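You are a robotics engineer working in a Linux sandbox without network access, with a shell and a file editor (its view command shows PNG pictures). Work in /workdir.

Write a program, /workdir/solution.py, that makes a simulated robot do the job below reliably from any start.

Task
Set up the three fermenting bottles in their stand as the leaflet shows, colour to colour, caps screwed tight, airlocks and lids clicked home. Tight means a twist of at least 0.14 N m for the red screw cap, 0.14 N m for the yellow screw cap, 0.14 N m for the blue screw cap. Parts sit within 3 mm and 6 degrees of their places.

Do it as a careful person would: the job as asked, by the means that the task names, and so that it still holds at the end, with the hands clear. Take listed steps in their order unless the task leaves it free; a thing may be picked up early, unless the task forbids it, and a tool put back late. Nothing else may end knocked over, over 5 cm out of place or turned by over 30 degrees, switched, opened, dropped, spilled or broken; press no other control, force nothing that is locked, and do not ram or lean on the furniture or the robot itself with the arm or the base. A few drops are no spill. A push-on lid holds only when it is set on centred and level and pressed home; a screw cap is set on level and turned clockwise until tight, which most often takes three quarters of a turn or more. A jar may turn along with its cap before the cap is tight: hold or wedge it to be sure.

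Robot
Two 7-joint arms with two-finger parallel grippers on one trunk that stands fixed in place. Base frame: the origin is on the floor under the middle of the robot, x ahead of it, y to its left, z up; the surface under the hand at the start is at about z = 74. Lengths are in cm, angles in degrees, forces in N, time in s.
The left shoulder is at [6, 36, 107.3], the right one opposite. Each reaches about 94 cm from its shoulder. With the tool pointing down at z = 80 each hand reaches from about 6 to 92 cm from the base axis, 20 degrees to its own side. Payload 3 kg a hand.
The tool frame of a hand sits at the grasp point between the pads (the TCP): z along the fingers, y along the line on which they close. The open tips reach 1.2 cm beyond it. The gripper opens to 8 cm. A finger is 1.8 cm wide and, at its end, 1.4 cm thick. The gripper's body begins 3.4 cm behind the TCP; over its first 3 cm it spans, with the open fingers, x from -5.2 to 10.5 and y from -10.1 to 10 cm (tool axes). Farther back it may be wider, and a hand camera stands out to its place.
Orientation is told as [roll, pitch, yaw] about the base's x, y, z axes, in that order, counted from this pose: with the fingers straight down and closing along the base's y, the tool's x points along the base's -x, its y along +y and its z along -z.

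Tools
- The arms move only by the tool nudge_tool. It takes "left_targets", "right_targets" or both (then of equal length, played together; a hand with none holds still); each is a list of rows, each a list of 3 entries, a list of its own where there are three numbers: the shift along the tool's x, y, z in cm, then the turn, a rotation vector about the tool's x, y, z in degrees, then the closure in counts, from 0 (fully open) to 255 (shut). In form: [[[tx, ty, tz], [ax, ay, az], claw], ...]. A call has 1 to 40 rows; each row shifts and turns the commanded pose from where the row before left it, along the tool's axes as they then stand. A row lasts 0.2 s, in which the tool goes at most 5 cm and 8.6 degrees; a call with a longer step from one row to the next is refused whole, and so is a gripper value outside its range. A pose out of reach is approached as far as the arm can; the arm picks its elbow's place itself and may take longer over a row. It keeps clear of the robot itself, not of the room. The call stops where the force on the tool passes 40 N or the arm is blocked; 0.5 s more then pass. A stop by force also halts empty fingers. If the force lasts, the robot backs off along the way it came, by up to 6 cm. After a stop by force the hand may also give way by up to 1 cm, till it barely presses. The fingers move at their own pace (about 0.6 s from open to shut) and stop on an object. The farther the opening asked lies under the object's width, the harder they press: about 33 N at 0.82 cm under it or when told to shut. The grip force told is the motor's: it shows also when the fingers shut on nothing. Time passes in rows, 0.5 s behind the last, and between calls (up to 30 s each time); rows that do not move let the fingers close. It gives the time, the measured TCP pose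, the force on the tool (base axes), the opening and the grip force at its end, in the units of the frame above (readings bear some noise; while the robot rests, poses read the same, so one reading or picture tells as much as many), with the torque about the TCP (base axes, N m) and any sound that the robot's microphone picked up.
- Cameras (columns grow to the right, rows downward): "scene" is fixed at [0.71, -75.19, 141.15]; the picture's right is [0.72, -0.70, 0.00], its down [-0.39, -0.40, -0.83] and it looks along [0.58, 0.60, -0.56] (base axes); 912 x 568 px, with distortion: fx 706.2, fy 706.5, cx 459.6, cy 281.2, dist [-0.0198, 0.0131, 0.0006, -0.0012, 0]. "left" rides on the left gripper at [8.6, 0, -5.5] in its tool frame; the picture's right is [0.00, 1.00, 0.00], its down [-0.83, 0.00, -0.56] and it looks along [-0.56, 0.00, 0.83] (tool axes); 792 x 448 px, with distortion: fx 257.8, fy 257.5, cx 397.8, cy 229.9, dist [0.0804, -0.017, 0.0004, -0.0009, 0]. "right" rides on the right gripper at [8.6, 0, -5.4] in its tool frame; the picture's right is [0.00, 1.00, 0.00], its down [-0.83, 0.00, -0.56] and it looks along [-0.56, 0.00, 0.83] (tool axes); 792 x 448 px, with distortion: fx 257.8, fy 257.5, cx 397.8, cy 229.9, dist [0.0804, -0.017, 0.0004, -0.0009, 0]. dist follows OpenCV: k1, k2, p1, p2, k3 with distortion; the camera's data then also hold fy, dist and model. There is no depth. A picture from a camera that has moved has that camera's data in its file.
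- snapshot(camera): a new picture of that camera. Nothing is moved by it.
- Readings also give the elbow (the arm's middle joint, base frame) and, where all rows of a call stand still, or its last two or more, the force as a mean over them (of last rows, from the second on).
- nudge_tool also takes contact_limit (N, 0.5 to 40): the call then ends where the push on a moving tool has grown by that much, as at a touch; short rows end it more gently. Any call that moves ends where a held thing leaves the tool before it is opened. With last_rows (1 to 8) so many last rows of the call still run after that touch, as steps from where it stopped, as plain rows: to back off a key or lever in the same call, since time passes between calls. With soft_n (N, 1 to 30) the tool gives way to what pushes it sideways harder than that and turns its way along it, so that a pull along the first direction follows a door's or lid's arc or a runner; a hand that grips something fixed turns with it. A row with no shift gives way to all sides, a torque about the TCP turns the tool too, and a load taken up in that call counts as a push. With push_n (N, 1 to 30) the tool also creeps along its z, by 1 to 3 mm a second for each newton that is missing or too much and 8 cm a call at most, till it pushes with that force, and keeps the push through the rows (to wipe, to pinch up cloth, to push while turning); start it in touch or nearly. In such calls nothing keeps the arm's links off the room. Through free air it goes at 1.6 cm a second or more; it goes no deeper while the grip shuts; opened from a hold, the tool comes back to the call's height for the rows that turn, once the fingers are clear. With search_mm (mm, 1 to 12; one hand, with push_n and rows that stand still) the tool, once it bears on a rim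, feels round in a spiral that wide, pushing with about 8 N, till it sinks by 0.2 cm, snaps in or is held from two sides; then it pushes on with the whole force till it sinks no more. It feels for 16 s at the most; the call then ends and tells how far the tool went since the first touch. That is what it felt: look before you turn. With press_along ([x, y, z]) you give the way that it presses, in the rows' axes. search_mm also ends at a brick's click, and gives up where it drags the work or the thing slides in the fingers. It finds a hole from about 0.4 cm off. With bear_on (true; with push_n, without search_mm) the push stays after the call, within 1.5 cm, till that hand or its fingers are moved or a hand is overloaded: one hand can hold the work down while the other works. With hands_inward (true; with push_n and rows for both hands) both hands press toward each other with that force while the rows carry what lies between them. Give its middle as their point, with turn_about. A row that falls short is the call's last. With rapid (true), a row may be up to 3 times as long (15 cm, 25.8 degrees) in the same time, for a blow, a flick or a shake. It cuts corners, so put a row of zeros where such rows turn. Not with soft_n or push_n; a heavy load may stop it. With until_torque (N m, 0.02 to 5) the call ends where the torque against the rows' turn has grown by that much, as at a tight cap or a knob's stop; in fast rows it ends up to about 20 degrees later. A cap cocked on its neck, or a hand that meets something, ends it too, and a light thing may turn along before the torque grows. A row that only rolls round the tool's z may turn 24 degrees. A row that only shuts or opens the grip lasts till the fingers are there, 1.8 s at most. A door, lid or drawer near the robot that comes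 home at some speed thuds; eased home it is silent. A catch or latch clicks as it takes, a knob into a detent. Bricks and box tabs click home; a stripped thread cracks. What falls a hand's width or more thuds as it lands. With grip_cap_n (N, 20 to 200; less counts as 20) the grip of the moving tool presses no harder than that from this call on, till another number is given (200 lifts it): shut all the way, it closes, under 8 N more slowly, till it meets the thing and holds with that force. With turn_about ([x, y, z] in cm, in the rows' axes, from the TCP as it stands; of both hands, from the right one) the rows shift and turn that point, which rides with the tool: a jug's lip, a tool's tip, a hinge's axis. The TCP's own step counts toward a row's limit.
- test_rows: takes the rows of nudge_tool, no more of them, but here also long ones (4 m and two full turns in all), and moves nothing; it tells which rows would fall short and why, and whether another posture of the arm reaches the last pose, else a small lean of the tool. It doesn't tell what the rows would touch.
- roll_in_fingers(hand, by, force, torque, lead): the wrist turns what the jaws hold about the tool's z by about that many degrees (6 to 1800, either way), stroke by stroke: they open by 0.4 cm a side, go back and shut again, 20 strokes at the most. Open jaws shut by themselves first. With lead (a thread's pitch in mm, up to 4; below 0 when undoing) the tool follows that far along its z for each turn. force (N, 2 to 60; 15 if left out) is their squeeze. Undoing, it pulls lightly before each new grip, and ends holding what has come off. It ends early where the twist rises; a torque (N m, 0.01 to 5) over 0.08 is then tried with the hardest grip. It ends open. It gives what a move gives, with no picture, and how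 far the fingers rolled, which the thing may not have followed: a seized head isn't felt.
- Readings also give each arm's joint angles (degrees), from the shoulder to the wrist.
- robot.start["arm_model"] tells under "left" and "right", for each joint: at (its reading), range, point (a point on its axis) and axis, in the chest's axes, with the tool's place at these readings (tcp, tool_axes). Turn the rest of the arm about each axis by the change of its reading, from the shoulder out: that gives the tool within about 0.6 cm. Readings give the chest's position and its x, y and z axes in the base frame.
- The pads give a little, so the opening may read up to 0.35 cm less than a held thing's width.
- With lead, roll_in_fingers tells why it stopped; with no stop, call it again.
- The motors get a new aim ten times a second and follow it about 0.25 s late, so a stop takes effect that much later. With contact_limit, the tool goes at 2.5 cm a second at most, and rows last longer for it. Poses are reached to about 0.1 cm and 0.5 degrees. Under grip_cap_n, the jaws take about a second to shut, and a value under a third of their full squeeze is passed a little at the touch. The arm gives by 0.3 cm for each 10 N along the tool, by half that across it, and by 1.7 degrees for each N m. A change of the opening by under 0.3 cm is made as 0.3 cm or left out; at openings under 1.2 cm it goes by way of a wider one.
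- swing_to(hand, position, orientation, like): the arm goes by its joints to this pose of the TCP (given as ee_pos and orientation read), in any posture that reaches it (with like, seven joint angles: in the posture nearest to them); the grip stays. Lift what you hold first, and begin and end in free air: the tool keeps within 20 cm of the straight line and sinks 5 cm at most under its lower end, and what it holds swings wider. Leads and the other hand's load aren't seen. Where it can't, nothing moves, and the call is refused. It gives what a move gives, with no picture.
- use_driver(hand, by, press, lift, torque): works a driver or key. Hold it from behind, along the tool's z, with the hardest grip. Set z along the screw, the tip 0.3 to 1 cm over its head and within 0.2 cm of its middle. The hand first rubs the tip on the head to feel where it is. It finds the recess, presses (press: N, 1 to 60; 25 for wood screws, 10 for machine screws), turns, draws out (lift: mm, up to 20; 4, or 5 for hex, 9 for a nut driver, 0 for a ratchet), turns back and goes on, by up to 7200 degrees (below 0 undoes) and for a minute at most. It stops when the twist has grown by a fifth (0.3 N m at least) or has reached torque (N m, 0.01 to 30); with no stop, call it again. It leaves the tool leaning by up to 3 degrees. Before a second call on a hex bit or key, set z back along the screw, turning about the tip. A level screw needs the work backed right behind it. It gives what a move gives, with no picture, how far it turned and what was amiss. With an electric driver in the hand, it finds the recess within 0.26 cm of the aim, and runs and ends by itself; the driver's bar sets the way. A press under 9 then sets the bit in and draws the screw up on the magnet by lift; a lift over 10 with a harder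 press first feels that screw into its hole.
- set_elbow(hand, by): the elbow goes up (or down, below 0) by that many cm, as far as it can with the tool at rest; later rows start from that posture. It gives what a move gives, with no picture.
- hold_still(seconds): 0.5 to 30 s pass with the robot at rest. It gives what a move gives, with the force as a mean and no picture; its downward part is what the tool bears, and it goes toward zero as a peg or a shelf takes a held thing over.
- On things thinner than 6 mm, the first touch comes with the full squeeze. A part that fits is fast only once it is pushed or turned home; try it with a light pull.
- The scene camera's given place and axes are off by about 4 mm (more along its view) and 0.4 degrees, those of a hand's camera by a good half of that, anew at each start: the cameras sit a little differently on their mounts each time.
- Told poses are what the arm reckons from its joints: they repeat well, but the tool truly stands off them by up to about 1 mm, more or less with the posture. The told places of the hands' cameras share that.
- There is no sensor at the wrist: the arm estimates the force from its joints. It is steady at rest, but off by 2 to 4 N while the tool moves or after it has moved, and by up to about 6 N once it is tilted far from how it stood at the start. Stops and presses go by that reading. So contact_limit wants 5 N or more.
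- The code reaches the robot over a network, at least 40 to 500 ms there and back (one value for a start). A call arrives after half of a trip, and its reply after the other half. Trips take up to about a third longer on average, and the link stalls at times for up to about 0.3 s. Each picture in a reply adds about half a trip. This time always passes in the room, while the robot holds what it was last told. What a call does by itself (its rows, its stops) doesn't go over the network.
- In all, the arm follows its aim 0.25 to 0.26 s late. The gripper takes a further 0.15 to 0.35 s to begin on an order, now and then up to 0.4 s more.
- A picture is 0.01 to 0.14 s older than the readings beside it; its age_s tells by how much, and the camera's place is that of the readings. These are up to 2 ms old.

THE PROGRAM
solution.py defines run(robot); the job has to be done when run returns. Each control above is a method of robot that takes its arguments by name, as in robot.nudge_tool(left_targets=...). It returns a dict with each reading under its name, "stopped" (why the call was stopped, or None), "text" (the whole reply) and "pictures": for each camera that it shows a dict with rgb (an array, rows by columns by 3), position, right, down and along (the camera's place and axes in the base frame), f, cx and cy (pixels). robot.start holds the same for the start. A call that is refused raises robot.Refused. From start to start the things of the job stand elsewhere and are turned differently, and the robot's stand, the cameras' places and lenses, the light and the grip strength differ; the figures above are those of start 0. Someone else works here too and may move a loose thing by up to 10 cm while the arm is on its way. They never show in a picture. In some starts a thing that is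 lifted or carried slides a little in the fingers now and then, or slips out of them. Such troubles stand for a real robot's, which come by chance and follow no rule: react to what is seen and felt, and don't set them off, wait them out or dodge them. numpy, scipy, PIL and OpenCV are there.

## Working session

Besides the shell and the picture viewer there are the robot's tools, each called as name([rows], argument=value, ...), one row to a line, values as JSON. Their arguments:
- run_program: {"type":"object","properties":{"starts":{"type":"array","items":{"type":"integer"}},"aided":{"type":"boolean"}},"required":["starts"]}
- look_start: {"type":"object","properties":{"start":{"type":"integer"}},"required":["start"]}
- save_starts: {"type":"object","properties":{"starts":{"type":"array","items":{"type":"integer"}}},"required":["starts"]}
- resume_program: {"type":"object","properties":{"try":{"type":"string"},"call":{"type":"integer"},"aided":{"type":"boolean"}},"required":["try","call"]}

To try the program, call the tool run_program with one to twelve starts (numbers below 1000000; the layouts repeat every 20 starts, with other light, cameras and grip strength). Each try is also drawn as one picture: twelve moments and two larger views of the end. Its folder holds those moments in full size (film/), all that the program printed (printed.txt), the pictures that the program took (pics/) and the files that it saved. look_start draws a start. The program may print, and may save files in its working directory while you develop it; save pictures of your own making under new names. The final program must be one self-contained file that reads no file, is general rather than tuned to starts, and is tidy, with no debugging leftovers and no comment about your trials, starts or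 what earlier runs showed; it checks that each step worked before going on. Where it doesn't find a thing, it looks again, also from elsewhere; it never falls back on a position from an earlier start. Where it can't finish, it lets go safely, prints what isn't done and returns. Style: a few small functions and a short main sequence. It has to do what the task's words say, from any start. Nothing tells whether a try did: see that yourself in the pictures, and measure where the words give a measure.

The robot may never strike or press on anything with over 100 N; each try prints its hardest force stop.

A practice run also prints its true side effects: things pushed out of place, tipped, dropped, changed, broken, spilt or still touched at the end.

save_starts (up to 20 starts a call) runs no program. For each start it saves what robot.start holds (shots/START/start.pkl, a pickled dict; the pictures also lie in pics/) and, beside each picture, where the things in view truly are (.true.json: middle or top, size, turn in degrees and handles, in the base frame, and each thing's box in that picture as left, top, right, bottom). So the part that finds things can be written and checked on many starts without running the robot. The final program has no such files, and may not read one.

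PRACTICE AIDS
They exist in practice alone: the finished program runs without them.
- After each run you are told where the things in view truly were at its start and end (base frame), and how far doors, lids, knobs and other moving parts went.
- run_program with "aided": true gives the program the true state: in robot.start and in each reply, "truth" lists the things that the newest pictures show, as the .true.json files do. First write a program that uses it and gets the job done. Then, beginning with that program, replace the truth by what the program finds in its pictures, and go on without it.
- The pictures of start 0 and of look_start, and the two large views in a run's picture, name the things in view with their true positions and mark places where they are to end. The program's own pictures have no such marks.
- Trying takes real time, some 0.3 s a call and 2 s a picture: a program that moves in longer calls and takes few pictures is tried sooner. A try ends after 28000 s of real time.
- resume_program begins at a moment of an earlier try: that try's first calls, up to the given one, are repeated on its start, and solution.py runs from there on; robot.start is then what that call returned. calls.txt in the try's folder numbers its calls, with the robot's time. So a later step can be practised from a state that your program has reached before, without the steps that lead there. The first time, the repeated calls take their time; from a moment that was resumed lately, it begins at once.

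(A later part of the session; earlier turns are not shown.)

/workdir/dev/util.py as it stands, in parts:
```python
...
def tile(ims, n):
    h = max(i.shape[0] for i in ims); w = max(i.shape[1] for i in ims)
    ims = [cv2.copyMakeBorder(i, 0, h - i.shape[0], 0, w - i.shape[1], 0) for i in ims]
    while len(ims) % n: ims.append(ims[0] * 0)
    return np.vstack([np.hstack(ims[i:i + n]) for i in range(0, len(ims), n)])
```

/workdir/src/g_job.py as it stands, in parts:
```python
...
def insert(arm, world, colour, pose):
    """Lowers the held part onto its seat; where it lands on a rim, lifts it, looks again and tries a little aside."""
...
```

run_program(starts=[200,221,242,263,284,305,326,347,368,389], aided=false)

```text
start 200: the program ran to its end; ended at 1549 s after 798 calls; force stops 0; side effects: none; picture: runs/030_start200/film.png
truly, at the start (base frame, cm): bottle stand middle [66.2, 0.9, 75.5], turned -70.0 degrees; red brew bottle middle [44.9, 14.0, 80.3], turned 51.0 degrees; red neck ring middle [47.0, 23.5, 74.5], turned 170.0 degrees; airlock bell middle [72.8, -16.5, 75.5], turned -71.0 degrees; yellow brew bottle middle [71.7, 24.7, 80.3], turned -84.0 degrees; yellow neck ring middle [87.0, 22.8, 74.5], turned 130.0 degrees; airlock bell middle [53.2, -8.2, 75.5], turned 114.0 degrees; blue brew bottle middle [80.4, 36.4, 80.3], turned 73.0 degrees; blue neck ring middle [62.5, 34.3, 74.5], turned -2.0 degrees; airlock bell middle [76.1, -55.4, 75.5], turned -166.0 degrees; red screw cap middle [57.9, 22.5, 75.1], turned -71.0 degrees; red airlock middle [60.1, -54.8, 75.5], turned -18.0 degrees; red vented lid middle [50.5, -43.3, 75.0], turned 80.0 degrees; yellow screw cap middle [48.0, -2.6, 75.1], turned -46.0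 degrees; yellow airlock middle [57.4, -32.2, 75.5], turned -10.0 degrees; yellow vented lid middle [80.2, -37.4, 75.0], turned -150.0 degrees
truly, at the end (base frame, cm): bottle stand middle [66.3, 0.8, 75.5], turned -70.0 degrees; red brew bottle middle [63.7, 8.3, 81.3], turned 110.0 degrees; red neck ring middle [63.7, 8.2, 85.2], turned -140.0 degrees; yellow brew bottle middle [66.4, 0.8, 81.3], turned -69.0 degrees; yellow neck ring middle [66.4, 0.8, 85.2], turned -115.0 degrees; airlock bell middle [63.7, 8.2, 91.6], turned 133.0 degrees; blue brew bottle middle [69.0, -6.9, 81.3], turned 102.0 degrees; blue neck ring middle [68.9, -6.9, 85.2], turned -48.0 degrees; airlock bell middle [66.3, 0.9, 91.6], turned -113.0 degrees; red screw cap middle [63.7, 8.3, 87.4], turned 135.0 degrees; red airlock middle [63.7, 8.3, 89.8], turned 62.0 degrees; red vented lid middle [63.7, 8.3, 92.6], turned -160.0 degrees; yellow screw cap middle [66.4, 0.8, 87.4], turned 169.0 degrees; yellow airlock middle [66.4, 0.8, 89.8], turned 75.0 degrees; yellow vented lid middle [66.4, 0.8, 92.6], turned -112.0 degrees; blue screw cap middle [69.0, -6.9, 87.4], turned 120.0 degrees
the yellow cap is tight (0.29 N m)
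the red cap is tight (0.33 N m)
the blue cap is tight (0.19 N m)

start 221: the program ran to its end; ended at 1379 s after 830 calls; force stops 0; side effects: none; picture: runs/030_start221/film.png
truly, at the start (base frame, cm): bottle stand middle [57.0, 4.0, 75.5], turned -90.0 degrees; red brew bottle middle [67.6, 39.0, 80.3], turned 93.0 degrees; red neck ring middle [58.8, 36.4, 74.5], turned -86.0 degrees; airlock bell middle [49.7, -24.6, 75.5], turned 83.0 degrees; yellow brew bottle middle [60.3, 23.6, 80.3], turned -49.0 degrees; yellow neck ring middle [45.1, -9.0, 74.5], turned 142.0 degrees; airlock bell middle [57.5, -27.9, 75.5], turned -60.0 degrees; blue brew bottle middle [45.2, 27.1, 80.3], turned 1.0 degrees; blue neck ring middle [67.5, 9.5, 74.5], turned 158.0 degrees; airlock bell middle [41.3, -16.3, 75.5], turned 115.0 degrees; red screw cap middle [44.2, 42.2, 75.1], turned -133.0 degrees; red airlock middle [65.3, -14.5, 75.5], turned -95.0 degrees; red vented lid middle [45.5, -1.6, 75.0], turned -105.0 degrees; yellow screw cap middle [42.6, 6.8, 75.1], turned -36.0 degrees; yellow airlock middle [54.2, -16.4, 75.5], turned -119.0 degrees; yellow vented lid middle [47.8, -31.5, 75.0], turned 41.0 degrees
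truly, at the end (base frame, cm): bottle stand middle [57.1, 4.0, 75.5], turned -90.0 degrees; red brew bottle middle [57.2, 12.0, 81.3], turned 133.0 degrees; red neck ring middle [57.3, 12.0, 85.2], turned -57.0 degrees; airlock bell middle [57.2, 4.0, 91.6], turned 103.0 degrees; yellow brew bottle middle [57.2, 4.1, 81.3], turned -7.0 degrees; yellow neck ring middle [57.2, 4.1, 85.2], turned -107.0 degrees; airlock bell middle [57.1, -4.1, 91.6], turned -11.0 degrees; blue brew bottle middle [57.1, -4.1, 81.3], turned 3.0 degrees; blue neck ring middle [57.1, -4.1, 85.2], turned 159.0 degrees; red screw cap middle [57.2, 12.0, 87.4], turned 46.0 degrees; red airlock middle [57.2, 12.0, 89.8], turned 86.0 degrees; red vented lid middle [57.2, 12.0, 92.6], turned -144.0 degrees; yellow screw cap middle [57.2, 4.1, 87.4], turned -92.0 degrees; yellow airlock middle [57.2, 4.1, 89.8], turned 28.0 degrees; yellow vented lid middle [57.2, 4.1, 92.6], turned 151.0 degrees; blue screw cap middle [57.1, -4.1, 87.4], turned -174.0 degrees
the yellow cap is tight (0.17 N m)
the red cap is tight (0.23 N m)
the blue cap is tight (0.21 N m)

start 242: the program ran to its end; ended at 1401 s after 801 calls; force stops 0; side effects: none; picture: runs/030_start242/film.png
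truly, at the start (base frame, cm): bottle stand middle [60.8, 3.7, 75.5], turned -179.0 degrees; red brew bottle middle [68.1, 35.8, 80.3], turned -154.0 degrees; red neck ring middle [47.5, 22.9, 74.5], turned -156.0 degrees; airlock bell middle [64.2, 17.0, 75.5], turned -120.0 degrees; yellow brew bottle middle [84.1, 30.9, 80.3], turned -28.0 degrees; yellow neck ring middle [48.0, -8.6, 74.5], turned 15.0 degrees; airlock bell middle [69.2, -6.6, 75.5], turned -95.0 degrees; blue brew bottle middle [67.5, 24.7, 80.3], turned 86.0 degrees; blue neck ring middle [53.9, 14.2, 74.5], turned 110.0 degrees; airlock bell middle [54.5, -39.0, 75.5], turned -175.0 degrees; red screw cap middle [67.5, -11.7, 75.1], turned -67.0 degrees; red airlock middle [75.2, -24.3, 75.5], turned 156.0 degrees; red vented lid middle [69.1, -50.4, 75.0], turned -69.0 degrees; yellow screw cap middle [51.3, 39.2, 75.1], turned 52.0 degrees; yellow airlock middle [54.8, -21.5, 75.5], turned -132.0 degrees; yellow vented lid middle [62.5, -23.1, 75.0], turned 159.0 degrees
truly, at the end (base frame, cm): bottle stand middle [60.9, 3.7, 75.5], turned -179.0 degrees; red brew bottle middle [69.0, 3.9, 81.3], turned -60.0 degrees; red neck ring middle [68.9, 3.9, 85.2], turned -132.0 degrees; airlock bell middle [61.0, 3.8, 91.6], turned -132.0 degrees; yellow brew bottle middle [61.0, 3.7, 81.3], turned -79.0 degrees; yellow neck ring middle [61.1, 3.7, 85.2], turned 103.0 degrees; blue brew bottle middle [52.9, 3.6, 81.3], turned -136.0 degrees; blue neck ring middle [52.9, 3.6, 85.2], turned -109.0 degrees; red screw cap middle [69.0, 3.9, 87.4], turned -163.0 degrees; red airlock middle [69.0, 3.9, 89.8], turned 62.0 degrees; red vented lid middle [69.0, 3.9, 92.6], turned -89.0 degrees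; yellow screw cap middle [61.0, 3.7, 87.4], turned -139.0 degrees; yellow airlock middle [61.0, 3.7, 89.8], turned -90.0 degrees; yellow vented lid middle [61.0, 3.7, 92.6], turned -171.0 degrees; blue screw cap middle [52.9, 3.6, 87.4], turned -85.0 degrees; blue airlock middle [52.9, 3.6, 89.8], turned -100.0 degrees
the fingers missed the yellow ring; looking again
the yellow cap is tight (0.22 N m)
the red cap is tight (0.31 N m)
the blue cap is tight (0.20 N m)

start 263: the program ran to its end; ended at 1344 s after 774 calls; force stops 0; side effects: none; picture: runs/030_start263/film.png
truly, at the start (base frame, cm): bottle stand middle [61.3, -13.8, 75.5], turned -7.0 degrees; red brew bottle middle [77.4, 21.9, 80.3], turned 89.0 degrees; red neck ring middle [50.6, 37.3, 74.5], turned 46.0 degrees; airlock bell middle [69.1, -53.7, 75.5], turned -53.0 degrees; yellow brew bottle middle [67.2, 8.4, 80.3], turned 153.0 degrees; yellow neck ring middle [63.6, -3.0, 74.5], turned -119.0 degrees; airlock bell middle [66.5, -36.1, 75.5], turned 32.0 degrees; blue brew bottle middle [86.4, 29.0, 80.3], turned 136.0 degrees; blue neck ring middle [56.0, -0.1, 74.5], turned -138.0 degrees; airlock bell middle [64.4, -24.5, 75.5], turned -112.0 degrees; red screw cap middle [62.2, 29.7, 75.1], turned 173.0 degrees; red airlock middle [82.0, -51.7, 75.5], turned 137.0 degrees; red vented lid middle [47.6, -41.7, 75.0], turned -126.0 degrees; yellow screw cap middle [48.7, 29.7, 75.1], turned 49.0 degrees; yellow airlock middle [57.8, -40.3, 75.5], turned 162.0 degrees; yellow vented lid middle [60.1, -49.6, 75.0], turned 174.0 degrees
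truly, at the end (base frame, cm): bottle stand middle [61.3, -13.9, 75.5], turned -7.0 degrees; red brew bottle middle [53.4, -13.0, 81.3], turned -170.0 degrees; red neck ring middle [53.4, -13.1, 85.2], turned -52.0 degrees; airlock bell middle [61.5, -13.9, 91.6], turned -53.0 degrees; yellow brew bottle middle [61.4, -13.9, 81.3], turned -164.0 degrees; yellow neck ring middle [61.4, -13.9, 85.2], turned -27.0 degrees; blue brew bottle middle [69.4, -14.8, 81.3], turned 154.0 degrees; blue neck ring middle [69.4, -14.8, 85.2], turned -115.0 degrees; red screw cap middle [53.4, -13.0, 87.4], turned 53.0 degrees; red airlock middle [53.4, -13.0, 89.8], turned 78.0 degrees; red vented lid middle [53.4, -13.0, 92.6], turned -97.0 degrees; yellow screw cap middle [61.4, -13.9, 87.4], turned 162.0 degrees; yellow airlock middle [61.4, -13.9, 89.8], turned -100.0 degrees; yellow vented lid middle [61.4, -13.9, 92.6], turned -156.0 degrees; blue screw cap middle [69.4, -14.8, 87.4], turned 27.0 degrees; blue airlock middle [69.4, -14.8, 89.8], turned 95.0 degrees
the yellow cap is tight (0.27 N m)
the red cap is tight (0.29 N m)
the blue cap is tight (0.26 N m)

start 284: the program ran to its end; ended at 1411 s after 821 calls; force stops 0; side effects: none; picture: runs/030_start284/film.png
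truly, at the start (base frame, cm): bottle stand middle [54.7, -7.4, 75.5], turned -147.0 degrees; red brew bottle middle [73.8, 38.1, 80.3], turned -133.0 degrees; red neck ring middle [61.1, 15.1, 74.5], turned -111.0 degrees; airlock bell middle [55.9, -24.2, 75.5], turned 126.0 degrees; yellow brew bottle middle [73.0, 28.9, 80.3], turned 131.0 degrees; yellow neck ring middle [41.2, 8.7, 74.5], turned -132.0 degrees; airlock bell middle [54.6, -40.3, 75.5], turned 13.0 degrees; blue brew bottle middle [54.1, 29.0, 80.3], turned 138.0 degrees; blue neck ring middle [53.2, 7.5, 74.5], turned -103.0 degrees; airlock bell middle [49.2, -22.2, 75.5], turned -88.0 degrees; red screw cap middle [41.3, 35.3, 75.1], turned -67.0 degrees; red airlock middle [67.3, -49.8, 75.5], turned 82.0 degrees; red vented lid middle [43.8, -32.2, 75.0], turned -100.0 degrees; yellow screw cap middle [65.3, 41.3, 75.1], turned -80.0 degrees; yellow airlock middle [72.0, -36.9, 75.5], turned 94.0 degrees; yellow vented lid middle [44.2, -41.0, 75.0], turned 122.0 degrees
truly, at the end (base frame, cm): bottle stand middle [54.8, -7.5, 75.5], turned -147.0 degrees; red brew bottle middle [61.7, -3.2, 81.3], turned -142.0 degrees; red neck ring middle [61.6, -3.2, 85.2], turned -20.0 degrees; yellow brew bottle middle [54.8, -7.5, 81.3], turned 180.0 degrees; yellow neck ring middle [54.8, -7.6, 85.2], turned -94.0 degrees; airlock bell middle [54.8, -7.5, 91.6], turned 74.0 degrees; blue brew bottle middle [48.2, -11.8, 81.3], turned 130.0 degrees; blue neck ring middle [48.3, -11.8, 85.2], turned -50.0 degrees; airlock bell middle [48.1, -11.9, 91.6], turned 10.0 degrees; red screw cap middle [61.7, -3.2, 87.4], turned 75.0 degrees; red airlock middle [61.7, -3.2, 89.8], turned 66.0 degrees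; red vented lid middle [61.7, -3.2, 92.6], turned -41.0 degrees; yellow screw cap middle [54.8, -7.5, 87.4], turned 28.0 degrees; yellow airlock middle [54.8, -7.5, 89.8], turned 132.0 degrees; yellow vented lid middle [54.8, -7.5, 92.6], turned -157.0 degrees; blue screw cap middle [48.2, -11.8, 87.4], turned -94.0 degrees
the yellow cap is tight (0.30 N m)
the red cap is tight (0.23 N m)
the blue cap slipped out of the fingers; looking again
the blue cap is tight (0.39 N m)

start 305: the program ran to its end; ended at 1242 s after 756 calls; force stops 0; side effects: none; picture: runs/030_start305/film.png
truly, at the start (base frame, cm): bottle stand middle [40.1, -15.0, 75.5], turned 117.0 degrees; red brew bottle middle [54.9, -22.1, 80.3], turned -23.0 degrees; red neck ring middle [58.1, 11.5, 74.5], turned -42.0 degrees; airlock bell middle [35.2, -64.9, 75.5], turned -105.0 degrees; yellow brew bottle middle [69.0, 16.8, 80.3], turned -21.0 degrees; yellow neck ring middle [54.5, -12.6, 74.5], turned -140.0 degrees; airlock bell middle [50.5, -54.0, 75.5], turned 145.0 degrees; blue brew bottle middle [55.5, -3.1, 80.3], turned -173.0 degrees; blue neck ring middle [49.9, 13.5, 74.5], turned 50.0 degrees; airlock bell middle [38.7, -32.4, 75.5], turned -31.0 degrees; red screw cap middle [42.7, 11.2, 75.1], turned 125.0 degrees; red airlock middle [68.2, -65.4, 75.5], turned 118.0 degrees; red vented lid middle [47.0, -34.5, 75.0], turned 180.0 degrees; yellow screw cap middle [40.5, 17.7, 75.1], turned 94.0 degrees; yellow airlock middle [60.2, -70.7, 75.5], turned -115.0 degrees; yellow vented lid middle [35.5, -47.8, 75.0], turned -60.0 degrees
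truly, at the end (base frame, cm): bottle stand middle [40.2, -15.1, 75.5], turned 117.0 degrees; red brew bottle middle [43.9, -22.2, 81.3], turned -13.0 degrees; red neck ring middle [43.9, -22.2, 85.2], turned -21.0 degrees; yellow brew bottle middle [40.3, -15.1, 81.3], turned -28.0 degrees; yellow neck ring middle [40.3, -15.1, 85.2], turned -155.0 degrees; blue brew bottle middle [36.7, -8.0, 81.3], turned -162.0 degrees; blue neck ring middle [36.7, -8.0, 85.2], turned 152.0 degrees; airlock bell middle [36.7, -7.9, 91.6], turned 149.0 degrees; red screw cap middle [43.9, -22.2, 87.4], turned 16.0 degrees; red airlock middle [43.9, -22.2, 89.8], turned -60.0 degrees; red vented lid middle [43.9, -22.2, 92.6], turned -140.0 degrees; yellow screw cap middle [40.3, -15.1, 87.4], turned -44.0 degrees; yellow airlock middle [40.3, -15.1, 89.8], turned -20.0 degrees; yellow vented lid middle [40.3, -15.1, 92.6], turned 30.0 degrees; blue screw cap middle [36.7, -8.0, 87.4], turned 16.0 degrees; blue airlock middle [36.7, -8.0, 89.8], turned 46.0 degrees
the yellow cap is tight (0.24 N m)
the red cap is tight (0.32 N m)
the blue cap is tight (0.31 N m)

start 326: the program ran to its end; ended at 1267 s after 788 calls; force stops 0; side effects: none; picture: runs/030_start326/film.png
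truly, at the start (base frame, cm): bottle stand middle [59.2, 4.4, 75.5], turned 3.0 degrees; red brew bottle middle [71.0, 22.5, 80.3], turned -128.0 degrees; red neck ring middle [59.7, 29.2, 74.5], turned 59.0 degrees; airlock bell middle [69.1, -12.6, 75.5], turned 30.0 degrees; yellow brew bottle middle [55.6, 37.6, 80.3], turned 22.0 degrees; yellow neck ring middle [43.3, -11.1, 74.5], turned 38.0 degrees; airlock bell middle [65.7, -32.3, 75.5], turned 170.0 degrees; blue brew bottle middle [48.8, 28.3, 80.3], turned -104.0 degrees; blue neck ring middle [74.3, 35.1, 74.5], turned 74.0 degrees; airlock bell middle [63.8, -5.1, 75.5], turned -139.0 degrees; red screw cap middle [45.9, 21.0, 75.1], turned -119.0 degrees; red airlock middle [79.2, -51.5, 75.5], turned -170.0 degrees; red vented lid middle [52.2, -17.0, 75.0], turned -10.0 degrees; yellow screw cap middle [51.8, 14.4, 75.1], turned 5.0 degrees; yellow airlock middle [70.1, -6.4, 75.5], turned -36.0 degrees; yellow vented lid middle [63.4, -54.5, 75.0], turned -120.0 degrees
truly, at the end (base frame, cm): bottle stand middle [59.3, 4.4, 75.5], turned 3.0 degrees; red brew bottle middle [51.3, 4.1, 81.3], turned -23.0 degrees; red neck ring middle [51.3, 4.0, 85.2], turned 164.0 degrees; yellow brew bottle middle [59.3, 4.5, 81.3], turned 20.0 degrees; yellow neck ring middle [59.4, 4.5, 85.2], turned 156.0 degrees; blue brew bottle middle [67.3, 4.9, 81.3], turned -37.0 degrees; blue neck ring middle [67.3, 5.0, 85.2], turned 172.0 degrees; red screw cap middle [51.3, 4.1, 87.4], turned 86.0 degrees; red airlock middle [51.3, 4.1, 89.8], turned -105.0 degrees; red vented lid middle [51.3, 4.1, 92.6], turned 61.0 degrees; yellow screw cap middle [59.3, 4.5, 87.4], turned 153.0 degrees; yellow airlock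 middle [59.3, 4.5, 89.8], turned -90.0 degrees; yellow vented lid middle [59.3, 4.5, 92.6], turned -60.0 degrees; blue screw cap middle [67.3, 4.9, 87.4], turned 75.0 degrees; blue airlock middle [67.3, 4.9, 89.8], turned 57.0 degrees; blue vented lid middle [67.3, 4.9, 92.6], turned 155.0 degrees
the yellow cap is tight (0.18 N m)
the red cap is tight (0.15 N m)
the blue cap is tight (0.15 N m)
the red airlock is not where it was; looking again

start 347: the program ran to its end; ended at 1767 s after 842 calls; force stops 0; side effects: none; picture: runs/030_start347/film.png
truly, at the start (base frame, cm): bottle stand middle [57.0, -16.0, 75.5], turned -90.0 degrees; red brew bottle middle [56.4, 17.4, 80.3], turned 134.0 degrees; red neck ring middle [65.2, 2.7, 74.5], turned -40.0 degrees; airlock bell middle [41.1, -31.4, 75.5], turned -101.0 degrees; yellow brew bottle middle [73.5, 10.9, 80.3], turned 167.0 degrees; yellow neck ring middle [45.5, 3.3, 74.5], turned -5.0 degrees; airlock bell middle [50.6, -51.7, 75.5], turned -91.0 degrees; blue brew bottle middle [57.0, 8.4, 80.3], turned -80.0 degrees; blue neck ring middle [78.2, 19.5, 74.5], turned 55.0 degrees; airlock bell middle [56.6, -48.7, 75.5], turned -116.0 degrees; red screw cap middle [44.0, -19.6, 75.1], turned 70.0 degrees; red airlock middle [67.0, -33.5, 75.5], turned -107.0 degrees; red vented lid middle [49.8, -57.1, 75.0], turned 126.0 degrees; yellow screw cap middle [48.2, -2.8, 75.1], turned -96.0 degrees; yellow airlock middle [67.1, -20.9, 75.5], turned 79.0 degrees; yellow vented lid middle [54.6, -33.5, 75.0], turned -7.0 degrees
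truly, at the end (base frame, cm): bottle stand middle [57.1, -16.0, 75.5], turned -90.0 degrees; red brew bottle middle [57.2, -8.1, 81.3], turned 143.0 degrees; red neck ring middle [57.1, -8.1, 85.2], turned 57.0 degrees; yellow brew bottle middle [57.2, -15.9, 81.3], turned -118.0 degrees; yellow neck ring middle [57.2, -16.0, 85.2], turned 48.0 degrees; blue brew bottle middle [57.1, -24.0, 81.3], turned -54.0 degrees; blue neck ring middle [57.1, -23.9, 85.2], turned 71.0 degrees; airlock bell middle [57.2, -15.9, 91.6], turned -46.0 degrees; red screw cap middle [57.2, -8.1, 87.4], turned -128.0 degrees; red airlock middle [57.2, -8.1, 89.8], turned 48.0 degrees; red vented lid middle [57.2, -8.1, 92.6], turned -133.0 degrees; yellow screw cap middle [57.2, -15.9, 87.4], turned 97.0 degrees; yellow airlock middle [57.2, -15.9, 89.8], turned 37.0 degrees; yellow vented lid middle [57.2, -15.9, 92.6], turned 103.0 degrees; blue screw cap middle [57.1, -24.0, 87.4], turned 160.0 degrees; blue airlock middle [57.1, -24.0, 89.8], turned -58.0 degrees
the yellow cap is tight (0.25 N m)
the fingers missed the red cap; looking again
the red cap is tight (0.20 N m)
the blue cap is tight (0.25 N m)

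start 368: the program ran to its end; ended at 1709 s after 869 calls; force stops 0; side effects: none; picture: runs/030_start368/film.png
truly, at the start (base frame, cm): bottle stand middle [61.6, -9.7, 75.5], turned -90.0 degrees; red brew bottle middle [60.9, 20.3, 80.3], turned 3.0 degrees; red neck ring middle [68.9, 16.0, 74.5], turned -134.0 degrees; airlock bell middle [47.0, -37.9, 75.5], turned -150.0 degrees; yellow brew bottle middle [86.8, 15.8, 80.3], turned 76.0 degrees; yellow neck ring middle [80.4, 32.8, 74.5], turned 42.0 degrees; airlock bell middle [54.7, -29.3, 75.5], turned -136.0 degrees; blue brew bottle middle [70.8, 0.5, 80.3], turned 97.0 degrees; blue neck ring middle [83.6, 24.8, 74.5], turned -47.0 degrees; airlock bell middle [54.4, -33.2, 75.5], turned -9.0 degrees; red screw cap middle [47.1, -1.2, 75.1], turned -65.0 degrees; red airlock middle [62.8, -59.9, 75.5], turned 33.0 degrees; red vented lid middle [54.5, -43.3, 75.0], turned -49.0 degrees; yellow screw cap middle [55.5, 8.0, 75.1], turned -64.0 degrees; yellow airlock middle [48.2, -16.5, 75.5], turned -57.0 degrees; yellow vented lid middle [46.1, -24.6, 75.0], turned 168.0 degrees
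truly, at the end (base frame, cm): bottle stand middle [61.7, -9.7, 75.5], turned -90.0 degrees; red brew bottle middle [61.7, -1.5, 81.3], turned 33.0 degrees; red neck ring middle [61.7, -1.5, 85.2], turned -106.0 degrees; airlock bell middle [61.8, -9.7, 91.6], turned -65.0 degrees; yellow brew bottle middle [61.8, -9.6, 81.3], turned 77.0 degrees; yellow neck ring middle [61.8, -9.6, 85.2], turned 93.0 degrees; airlock bell middle [61.8, -17.7, 91.6], turned -86.0 degrees; blue brew bottle middle [61.8, -17.7, 81.3], turned -106.0 degrees; blue neck ring middle [61.8, -17.7, 85.2], turned 77.0 degrees; airlock bell middle [61.7, -1.5, 91.6], turned 12.0 degrees; red screw cap middle [61.7, -1.5, 87.4], turned -145.0 degrees; red airlock middle [61.7, -1.5, 89.8], turned 82.0 degrees; red vented lid middle [61.7, -1.5, 92.6], turned 31.0 degrees; yellow screw cap middle [61.8, -9.6, 87.4], turned 156.0 degrees; yellow airlock middle [61.8, -9.6, 89.8], turned -50.0 degrees; yellow vented lid middle [61.8, -9.6, 92.6], turned 159.0 degrees
the yellow cap is not where it was; looking again
the yellow cap is tight (0.27 N m)
the red cap is tight (0.35 N m)
the blue cap is tight (0.21 N m)

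start 389: the program ran to its end; ended at 1402 s after 819 calls; force stops 0; side effects: none; picture: runs/030_start389/film.png
truly, at the start (base frame, cm): bottle stand middle [59.5, -1.0, 75.5], turned -85.0 degrees; red brew bottle middle [68.5, 41.6, 80.3], turned -160.0 degrees; red neck ring middle [56.9, 18.8, 74.5], turned 95.0 degrees; airlock bell middle [63.9, -20.8, 75.5], turned -135.0 degrees; yellow brew bottle middle [58.5, 39.2, 80.3], turned -26.0 degrees; yellow neck ring middle [70.8, -5.0, 74.5], turned -134.0 degrees; airlock bell middle [57.9, -30.8, 75.5], turned 96.0 degrees; blue brew bottle middle [69.8, 29.4, 80.3], turned -115.0 degrees; blue neck ring middle [77.9, 30.4, 74.5], turned 153.0 degrees; airlock bell middle [46.1, -23.8, 75.5], turned 48.0 degrees; red screw cap middle [48.4, 7.3, 75.1], turned -126.0 degrees; red airlock middle [81.9, -40.9, 75.5], turned 139.0 degrees; red vented lid middle [47.8, -2.9, 75.0], turned 79.0 degrees; yellow screw cap middle [56.5, 25.7, 75.1], turned 63.0 degrees; yellow airlock middle [53.5, -21.1, 75.5], turned 64.0 degrees; yellow vented lid middle [58.2, -43.7, 75.0], turned 138.0 degrees
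truly, at the end (base frame, cm): bottle stand middle [59.6, -1.0, 75.5], turned -85.0 degrees; red brew bottle middle [59.1, 7.1, 81.3], turned -139.0 degrees; red neck ring middle [59.1, 7.1, 85.2], turned 157.0 degrees; airlock bell middle [59.6, -0.8, 91.6], turned -15.0 degrees; yellow brew bottle middle [59.7, -0.9, 81.3], turned -20.0 degrees; yellow neck ring middle [59.8, -1.0, 85.2], turned 22.0 degrees; blue brew bottle middle [60.3, -8.8, 81.3], turned -82.0 degrees; blue neck ring middle [60.3, -8.8, 85.2], turned -154.0 degrees; airlock bell middle [60.4, -8.9, 91.6], turned 100.0 degrees; red screw cap middle [59.1, 7.1, 87.4], turned 76.0 degrees; red airlock middle [59.1, 7.1, 89.8], turned 58.0 degrees; red vented lid middle [59.1, 7.1, 92.6], turned 49.0 degrees; yellow screw cap middle [59.7, -0.9, 87.4], turned -115.0 degrees; yellow airlock middle [59.7, -0.9, 89.8], turned 50.0 degrees; yellow vented lid middle [59.7, -0.9, 92.6], turned 139.0 degrees; blue screw cap middle [60.3, -8.8, 87.4], turned -113.0 degrees
the yellow cap is tight (0.29 N m)
the red cap is tight (0.22 N m)
the blue cap is tight (0.37 N m)
the white bell is not where it was; looking again
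```

```bash
cd /workdir && export OMP_NUM_THREADS=1 && cat dev/ends.py; ls runs/030_start326 runs/030_start326/film; ls runs/030_start326/pics | tail -8; grep -l -E "^TURN [a-z]+ -?[1-9]" runs/*/log.txt runs/*/printed.txt 2>/dev/null | head -30; sed -n '/def note_turn/,/^def /p' dev/debug.py
```

```text
import sys,glob,cv2,numpy as np
sys.path.insert(0,'/workdir/dev')
from util import tile
ims=[]
for d in sorted(glob.glob(f'/workdir/runs/{sys.argv[1]}*')):
    im=cv2.imread(sorted(glob.glob(d+'/film/*'))[-1]); im=cv2.resize(im[60:330,120:560],None,fx=1.15,fy=1.15,interpolation=cv2.INTER_CUBIC)
    cv2.putText(im,d.split('start')[-1],(4,20),0,.7,(255,255,255),2); ims.append(im)
cv2.imwrite('/tmp/a.png',tile(ims,4))
runs/030_start326:
calls.txt
film
film.png
pics
printed.txt
solution.py

runs/030_start326/film:
00_0s.png
01_40s.png
02_83s.png
03_155s.png
04_217s.png
05_301s.png
06_423s.png
07_592s.png
08_815s.png
09_959s.png
10_1120s.png
11_1267s.png
806_left.json
806_left.png
815_left.json
815_left.png
825_left.json
825_left.png
837_left.json
837_left.png
runs/015_start40/log.txt
runs/015_start47/log.txt
runs/015_start58/log.txt
def note_turn(arm, cap, turned=0):
    c, b = true_of(cap), true_of(replace(cap, kind='bottle'))
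    log('TURN', cap.colour, turned, 'z', arm.pose[2].round(2), 'F', arm.read('wrist_force'), 'tz', arm.read('ft_torque')[2], *((b['yaw'], (c['yaw'] - b['yaw']) % 360, c['centre'], c['tilt']) if c and b else ()))
def note_loose(world):
```

```bash
cd /workdir && export OMP_NUM_THREADS=1 && for r in 015_start40 015_start47; do grep -E "^(TURN|TIGHTEN|TWISTS)" runs/$r/log.txt | sed -E 's/ +/ /g' | cut -c1-150 | head -48; done; grep -c "^TURN" runs/*/log.txt | tr '\n' ' '
cat > dev/last.py <<'E'
# the last pictures of each try (the look after each of the three lids) and the end frame
import sys,glob,cv2,numpy as np
sys.path.insert(0,'/workdir/dev')
from util import tile
ims=[]
for d in sorted(glob.glob(f'/workdir/runs/{sys.argv[1]}*'))[int(sys.argv[2]):int(sys.argv[3])]:
    fs=sorted(glob.glob(d+'/pics/*.png'),key=lambda f:int(f.split('/')[-1].split('_')[0]))
    im=cv2.imread(sorted(glob.glob(d+'/film/*'))[-1]); im=cv2.resize(im[60:330,140:520],(563,400),interpolation=cv2.INTER_CUBIC)
    cv2.putText(im,d.split('start')[-1],(4,20),0,.7,(255,255,255),2)
    h=cv2.resize(cv2.imread(fs[-1])[10:330,220:580],(450,400),interpolation=cv2.INTER_CUBIC)
    ims.append(np.hstack([im,h]))
cv2.imwrite('/tmp/a.png',tile(ims,2))
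E
python dev/last.py 030 0 10
```

```text
TIGHTEN red left 300.0 [63.61 8.34 87.8 0. 0. 80. ]
TURN red 45 z 87.76 F [-3.6 2. 8.1] tz -0.02 51.0 183.0 [63.7, 8.5, 87.8] 0
TURN red 90 z 87.75 F [-1.7 2.1 8.8] tz -0.11 52.0 137.0 [63.9, 8.3, 87.8] 1
TURN red 135 z 87.73 F [-1.5 2.9 11. ] tz -0.1 51.0 93.0 [63.8, 8.1, 87.8] 2
TURN red 180 z 87.68 F [-1.4 3.2 10.5] tz -0.15 51.0 48.0 [63.6, 8.1, 87.7] 2
TURN red 225 z 87.62 F [0.6 4. 9.8] tz -0.07 51.0 2.0 [63.5, 8.2, 87.7] 1
TURN red 270 z 87.58 F [ 2.1 1.3 10.7] tz 0.0 50.0 319.0 [63.5, 8.4, 87.6] 1
TURN red 315 z 87.64 F [-1.2 1. 10.2] tz -0.12 49.0 274.0 [63.7, 8.4, 87.5] 0
TURN red 360 z 87.61 F [-1.3 1.9 10.6] tz -0.19 49.0 229.0 [63.7, 8.4, 87.5] 0
TURN red 405 z 87.58 F [-1.8 1. 9.4] tz 0.06 49.0 184.0 [63.7, 8.3, 87.5] 0
TURN red 450 z 87.52 F [-2.9 4. 20.1] tz -0.14 49.0 139.0 [63.7, 8.3, 87.4] 0
TURN red 495 z 87.49 F [-1.9 2.8 21.1] tz -0.03 49.0 94.0 [63.7, 8.3, 87.4] 0
TURN red 540 z 87.48 F [-3. 3.4 22.9] tz 0.14 49.0 50.0 [63.7, 8.3, 87.4] 0
TURN red 585 z 87.23 F [-5.7 0.9 22.2] tz 0.38 7.0 47.0 [63.7, 8.5, 87.4] 1
TURN red 630 z 87.23 F [-4.4 2.4 20. ] tz 0.19 -38.0 47.0 [63.8, 8.4, 87.4] 1
TURN red 675 z 87.24 F [-3. 3. 21.8] tz 0.29 -83.0 47.0 [63.8, 8.2, 87.4] 1
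TURN red 720 z 87.21 F [-3.8 3.1 21.9] tz 0.46 -128.0 47.0 [63.7, 8.3, 87.4] 0
TURN red 765 z 87.19 F [ 0.2 2.6 20.3] tz 0.18 -173.0 47.0 [63.7, 8.4, 87.4] 0
TURN red 810 z 87.23 F [ 1.3 0.5 18.6] tz 0.27 142.0 47.0 [63.7, 8.4, 87.4] 0
TURN red 855 z 84.28 F [ 3.2 1. 12.2] tz 0.26 62.0 180.0 [73.0, 3.5, 79.6] 90
TURN red 900 z 84.4 F [ 1.9 -0.8 22. ] tz 0.0 113.0 122.0 [72.1, 3.1, 81.3] 84
TURN red 945 z 83.79 F [ 1.6 1.1 -1. ] tz -0.02 64.0 180.0 [72.9, 3.5, 79.7] 90
TURN red 990 z 83.62 F [-2.7 12.8 23.7] tz 0.14 61.0 172.0 [72.3, 2.3, 79.8] 89
TURN red 1035 z 83.64 F [-3.1 9.2 19.9] tz 0.06 86.0 148.0 [72.4, 2.7, 80.2] 86
TURN red 1080 z 83.57 F [-1.1 8.6 20.7] tz 0.11 142.0 92.0 [72.3, 3.1, 80.8] 81
TIGHTEN blue left 300.0 [69.07 -6.7 87.8 0. 0. 70. ]
TURN blue 45 z 87.78 F [-3.2 2.6 9.5] tz 0.19
TURN blue 90 z 87.74 F [-2.8 4.3 8.9] tz 0.04
TURN blue 135 z 87.72 F [-1.3 1.8 9.9] tz 0.04
TURN blue 180 z 87.66 F [-0.7 2. 7.9] tz -0.1
TURN blue 225 z 87.62 F [ 0.8 -0.1 8.9] tz -0.11
TURN blue 270 z 87.6 F [ 1.1 1.9 10.5] tz -0.13
TURN blue 315 z 87.48 F [-1.1 2. 8.7] tz -0.06
TURN blue 360 z 87.42 F [-2.7 1.8 9.9] tz -0.14
TURN blue 405 z 87.39 F [-1.1 2. 8. ] tz -0.08
TURN blue 450 z 87.36 F [-4. 3.5 22.7] tz -0.15
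TURN blue 495 z 87.32 F [-4.1 1.7 22.8] tz 0.02
TURN blue 540 z 87.3 F [-0.1 1.7 22.5] tz 0.05
TURN blue 585 z 86.46 F [-0.8 -0.7 20.7] tz 0.03
TURN blue 630 z 86.45 F [-3.3 2.3 21.1] tz -0.04
TURN blue 675 z 86.44 F [-1.1 4.5 21.7] tz 0.04
TURN blue 720 z 86.42 F [ 1.3 2.8 23.4] tz -0.06
TURN blue 765 z 86.43 F [ 1.3 2.5 22.8] tz 0.0
TURN blue 810 z 86.46 F [ 1.5 0. 23. ] tz 0.14
TURN blue 855 z 87.78 F [-6.4 6.2 25.2] tz 0.48
TURN blue 900 z 87.78 F [-2.5 3.5 22.1] tz 0.22
TURN blue 945 z 87.64 F [-4.3 1.1 22. ] tz 0.42
TURN blue 990 z 87.64 F [-6.6 0.5 21.9] tz 0.28
TIGHTEN yellow left 300.0 [ 56.95 -15.93 87.8 0. 0. 60. ]
TURN yellow 45 z 87.64 F [-2.2 2.3 7.5] tz 0.12 166.0 13.0 [57.0, -16.0, 87.8] 0
TURN yellow 90 z 87.6 F [-0.1 1.8 9.3] tz 0.11 165.0 330.0 [57.1, -16.0, 87.7] 0
TURN yellow 135 z 87.57 F [-1.7 1.1 9.1] tz 0.03 165.0 285.0 [57.1, -16.0, 87.7] 0
TURN yellow 180 z 87.53 F [-0.8 0.5 10.3] tz 0.0 164.0 241.0 [57.1, -16.0, 87.7] 0
TURN yellow 225 z 87.5 F [ 0.7 -0.8 9.7] tz -0.02 164.0 196.0 [57.1, -16.0, 87.6] 0
TURN yellow 270 z 87.46 F [-1.1 1.2 10.4] tz 0.0 164.0 151.0 [57.1, -16.1, 87.6] 0
TURN yellow 315 z 87.41 F [-0.2 0. 8.9] tz -0.01 162.0 108.0 [57.0, -16.0, 87.5] 0
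TURN yellow 360 z 87.37 F [-0.8 -1.1 8.9] tz -0.03 162.0 63.0 [57.0, -16.0, 87.5] 0
TURN yellow 405 z 87.35 F [-2.5 -0.3 8.6] tz -0.06 162.0 18.0 [57.0, -16.0, 87.5] 0
TURN yellow 450 z 87.29 F [-3.7 3.3 22.3] tz 0.12 162.0 333.0 [57.1, -16.1, 87.4] 0
TURN yellow 495 z 87.25 F [-2.8 2.7 21.5] tz 0.04 161.0 289.0 [57.1, -16.1, 87.4] 0
TURN yellow 540 z 87.2 F [-3. 2.2 21.4] tz 0.12 160.0 245.0 [57.1, -16.1, 87.4] 0
TURN yellow 585 z 87.0 F [-0.6 -1.3 20.3] tz 0.14 123.0 237.0 [57.1, -16.1, 87.4] 0
TURN yellow 630 z 87.0 F [-0.4 0.1 21.6] tz 0.05 79.0 236.0 [57.1, -16.1, 87.3] 0
TURN yellow 675 z 87.0 F [-0.3 -0.9 22.3] tz 0.24 33.0 237.0 [57.2, -16.0, 87.3] 0
TURN yellow 720 z 87.0 F [-4. 1.8 22.7] tz 0.23 -11.0 236.0 [57.2, -16.0, 87.4] 0
TURN yellow 765 z 87.0 F [-3.4 2.7 22. ] tz 0.34 -56.0 236.0 [57.2, -16.0, 87.4] 0
TURN yellow 810 z 87.0 F [-3.4 4.9 21.2] tz 0.28 -101.0 237.0 [57.2, -16.0, 87.4] 1
TURN yellow 855 z 86.39 F [ 1.6 2. 17.6] tz 0.2 -103.0 237.0 [57.1, -16.0, 87.4] 0
TURN yellow 900 z 86.38 F [ 0.3 0.4 21.1] tz 0.06 -104.0 237.0 [57.1, -16.0, 87.4] 0
TURN yellow 945 z 86.37 F [-2.9 1.1 22.3] tz 0.03 -104.0 237.0 [57.1, -16.1, 87.4] 0
TURN yellow 990 z 86.37 F [-2.3 0.8 21.6] tz -0.02 -105.0 237.0 [57.1, -16.0, 87.4] 0
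TURN yellow 1035 z 86.39 F [-1.9 -0.4 20.8] tz -0.01 -105.0 237.0 [57.1, -16.0, 87.4] 0
TURN yellow 1080 z 86.39 F [-3.2 1.2 21.2] tz -0.02 -106.0 237.0 [57.1, -16.0, 87.4] 0
TIGHTEN red left 300.0 [56.96 -7.93 87.8 0. 0. 60. ]
TURN red 45 z 87.65 F [-2.2 1.9 8.5] tz 0.0 113.0 213.0 [57.1, -8.0, 87.8] 0
TURN red 90 z 87.6 F [-0.6 0.2 10.9] tz 0.01 112.0 169.0 [57.1, -8.0, 87.7] 0
TURN red 135 z 87.59 F [-1.4 -0.5 9.8] tz 0.06 112.0 124.0 [57.1, -8.0, 87.7] 0
TURN red 180 z 87.55 F [-0.3 0.2 9.7] tz 0.03 112.0 79.0 [57.1, -8.0, 87.7] 0
TURN red 225 z 87.49 F [-0.1 0.9 11.2] tz 0.0 112.0 34.0 [57.1, -8.0, 87.6] 0
TURN red 270 z 87.46 F [-1.3 1.2 9.5] tz -0.03 111.0 350.0 [57.1, -8.0, 87.6] 0
TURN red 315 z 87.51 F [-2.1 0.9 10.5] tz -0.02 109.0 307.0 [57.1, -8.0, 87.5] 0
TURN red 360 z 87.47 F [-0.3 0.1 10.1] tz 0.02 109.0 263.0 [57.1, -8.0, 87.5] 0
TURN red 405 z 87.41 F [ 0.4 -0.7 9.4] tz 0.0 109.0 218.0 [57.1, -8.0, 87.5] 0
TURN red 450 z 87.37 F [-4. 3.8 23.5] tz 0.06 109.0 173.0 [57.1, -8.0, 87.4] 0
TURN red 495 z 87.33 F [-2.2 1.4 20.8] tz -0.03 108.0 129.0 [57.1, -8.0, 87.4] 0
TURN red 540 z 87.19 F [-3. 1.6 20.5] tz 0.19 108.0 87.0 [57.2, -8.0, 87.4] 0
TURN red 585 z 87.26 F [-4. 3.4 23.3] tz 0.23 75.0 76.0 [57.2, -8.0, 87.4] 0
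TURN red 630 z 87.25 F [-3.5 1.4 22.8] tz 0.25 30.0 76.0 [57.2, -8.0, 87.3] 0
TURN red 675 z 87.25 F [-1.1 1.1 19.9] tz 0.27 -15.0 76.0 [57.2, -8.0, 87.4] 0
TURN red 720 z 87.25 F [-3.1 2.1 22.4] tz 0.34 -60.0 76.0 [57.2, -8.0, 87.4] 0
TURN red 765 z 87.24 F [-2.4 1.9 21.8] tz 0.48 -105.0 76.0 [57.2, -8.0, 87.4] 0
TURN red 810 z 87.23 F [-1.5 2. 21.4] tz 0.42 -150.0 76.0 [57.2, -8.0, 87.3] 0
TURN red 855 z 87.19 F [-3.6 2.4 22.7] tz 0.39 165.0 76.0 [57.2, -8.0, 87.4] 0
TURN red 900 z 87.19 F [-3.6 3. 21.8] tz 0.45 120.0 76.0 [57.2, -8.0, 87.4] 0
TURN red 945 z 87.18 F [-3.5 2.6 20.2] tz 0.46 75.0 76.0 [57.2, -8.0, 87.4] 0
TURN red 990 z 87.17 F [ 0.3 -2.1 21. ] tz 0.27 30.0 76.0 [57.2, -8.1, 87.4] 0
runs/006_start0/log.txt:0 runs/007_start0/log.txt:0 runs/008_start0/log.txt:0 runs/009_start0/log.txt:0 runs/010_start0/log.txt:0 runs/011_start0/log.txt:0 runs/012_start5/log.txt:0 runs/013_start20/log.txt:0 runs/013_start21/log.txt:0 runs/013_start22/log.txt:0 runs/013_start23/log.txt:0 runs/013_start24/log.txt:0 runs/013_start25/log.txt:0 runs/013_start26/log.txt:0 runs/013_start27/log.txt:0 runs/013_start28/log.txt:0 runs/013_start29/log.txt:0 runs/014_start30/log.txt:0 runs/014_start31/log.txt:0 runs/014_start32/log.txt:0 runs/014_start33/log.txt:0 runs/014_start34/log.txt:0 runs/014_start35/log.txt:0 runs/014_start36/log.txt:0 runs/014_start37/log.txt:0 runs/014_start38/log.txt:0 runs/014_start39/log.txt:0 runs/015_start40/log.txt:48 runs/015_start47/log.txt:72 runs/015_start58/log.txt:72 runs/016_start40/log.txt:0 runs/017_start60/log.txt:54 runs/017_start61/log.txt:54 runs/017_start62/log.txt:54 runs/017_start64/log.txt:54 runs/017_start65/log.txt:54 runs/017_start67/log.txt:54 runs/017_start68/log.txt:54 runs/017_start73/log.txt:84 runs/017_start75/log.txt:84 runs/017_start77/log.txt:54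 runs/018_start61/log.txt:0 runs/019_start61/log.txt:0 runs/020_start0/log.txt:0 runs/021_start81/log.txt:54 runs/021_start83/log.txt:42 runs/021_start85/log.txt:57 runs/021_start86/log.txt:54 runs/021_start87/log.txt:54 runs/021_start89/log.txt:54 runs/021_start91/log.txt:54 runs/021_start93/log.txt:54 runs/021_start95/log.txt:53 runs/021_start97/log.txt:54 runs/022_start102/log.txt:36 runs/022_start104/log.txt:36 runs/022_start108/log.txt:54 runs/022_start110/log.txt:36 runs/022_start112/log.txt:54 runs/023_start112/log.txt:0 runs/024_start83/log.txt:0 runs/025_start83/log.txt:0 runs/026_start101/log.txt:0 runs/026_start103/log.txt:0 runs/026_start106/log.txt:0 runs/027_start101/log.txt:54 runs/027_start103/log.txt:18 runs/027_start106/log.txt:54 runs/028_start120/log.txt:54 runs/028_start123/log.txt:54 runs/028_start129/log.txt:54 runs/028_start134/log.txt:36 runs/028_start135/log.txt:54 runs/028_start136/log.txt:54 runs/028_start138/log.txt:54 runs/028_start139/log.txt:54 runs/028_start141/log.txt:54 runs/028_start147/log.txt:54 runs/029_start154/log.txt:54 runs/029_start162/log.txt:54 runs/029_start164/log.txt:54 runs/029_start165/log.txt:54 runs/029_start166/log.txt:60 runs/029_start168/log.txt:56 runs/029_start170/log.txt:54 runs/029_start171/log.txt:54 runs/029_start172/log.txt:54 runs/029_start173/log.txt:54 runs/029_start177/log.txt:54 runs/029_start178/log.txt:54 
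```

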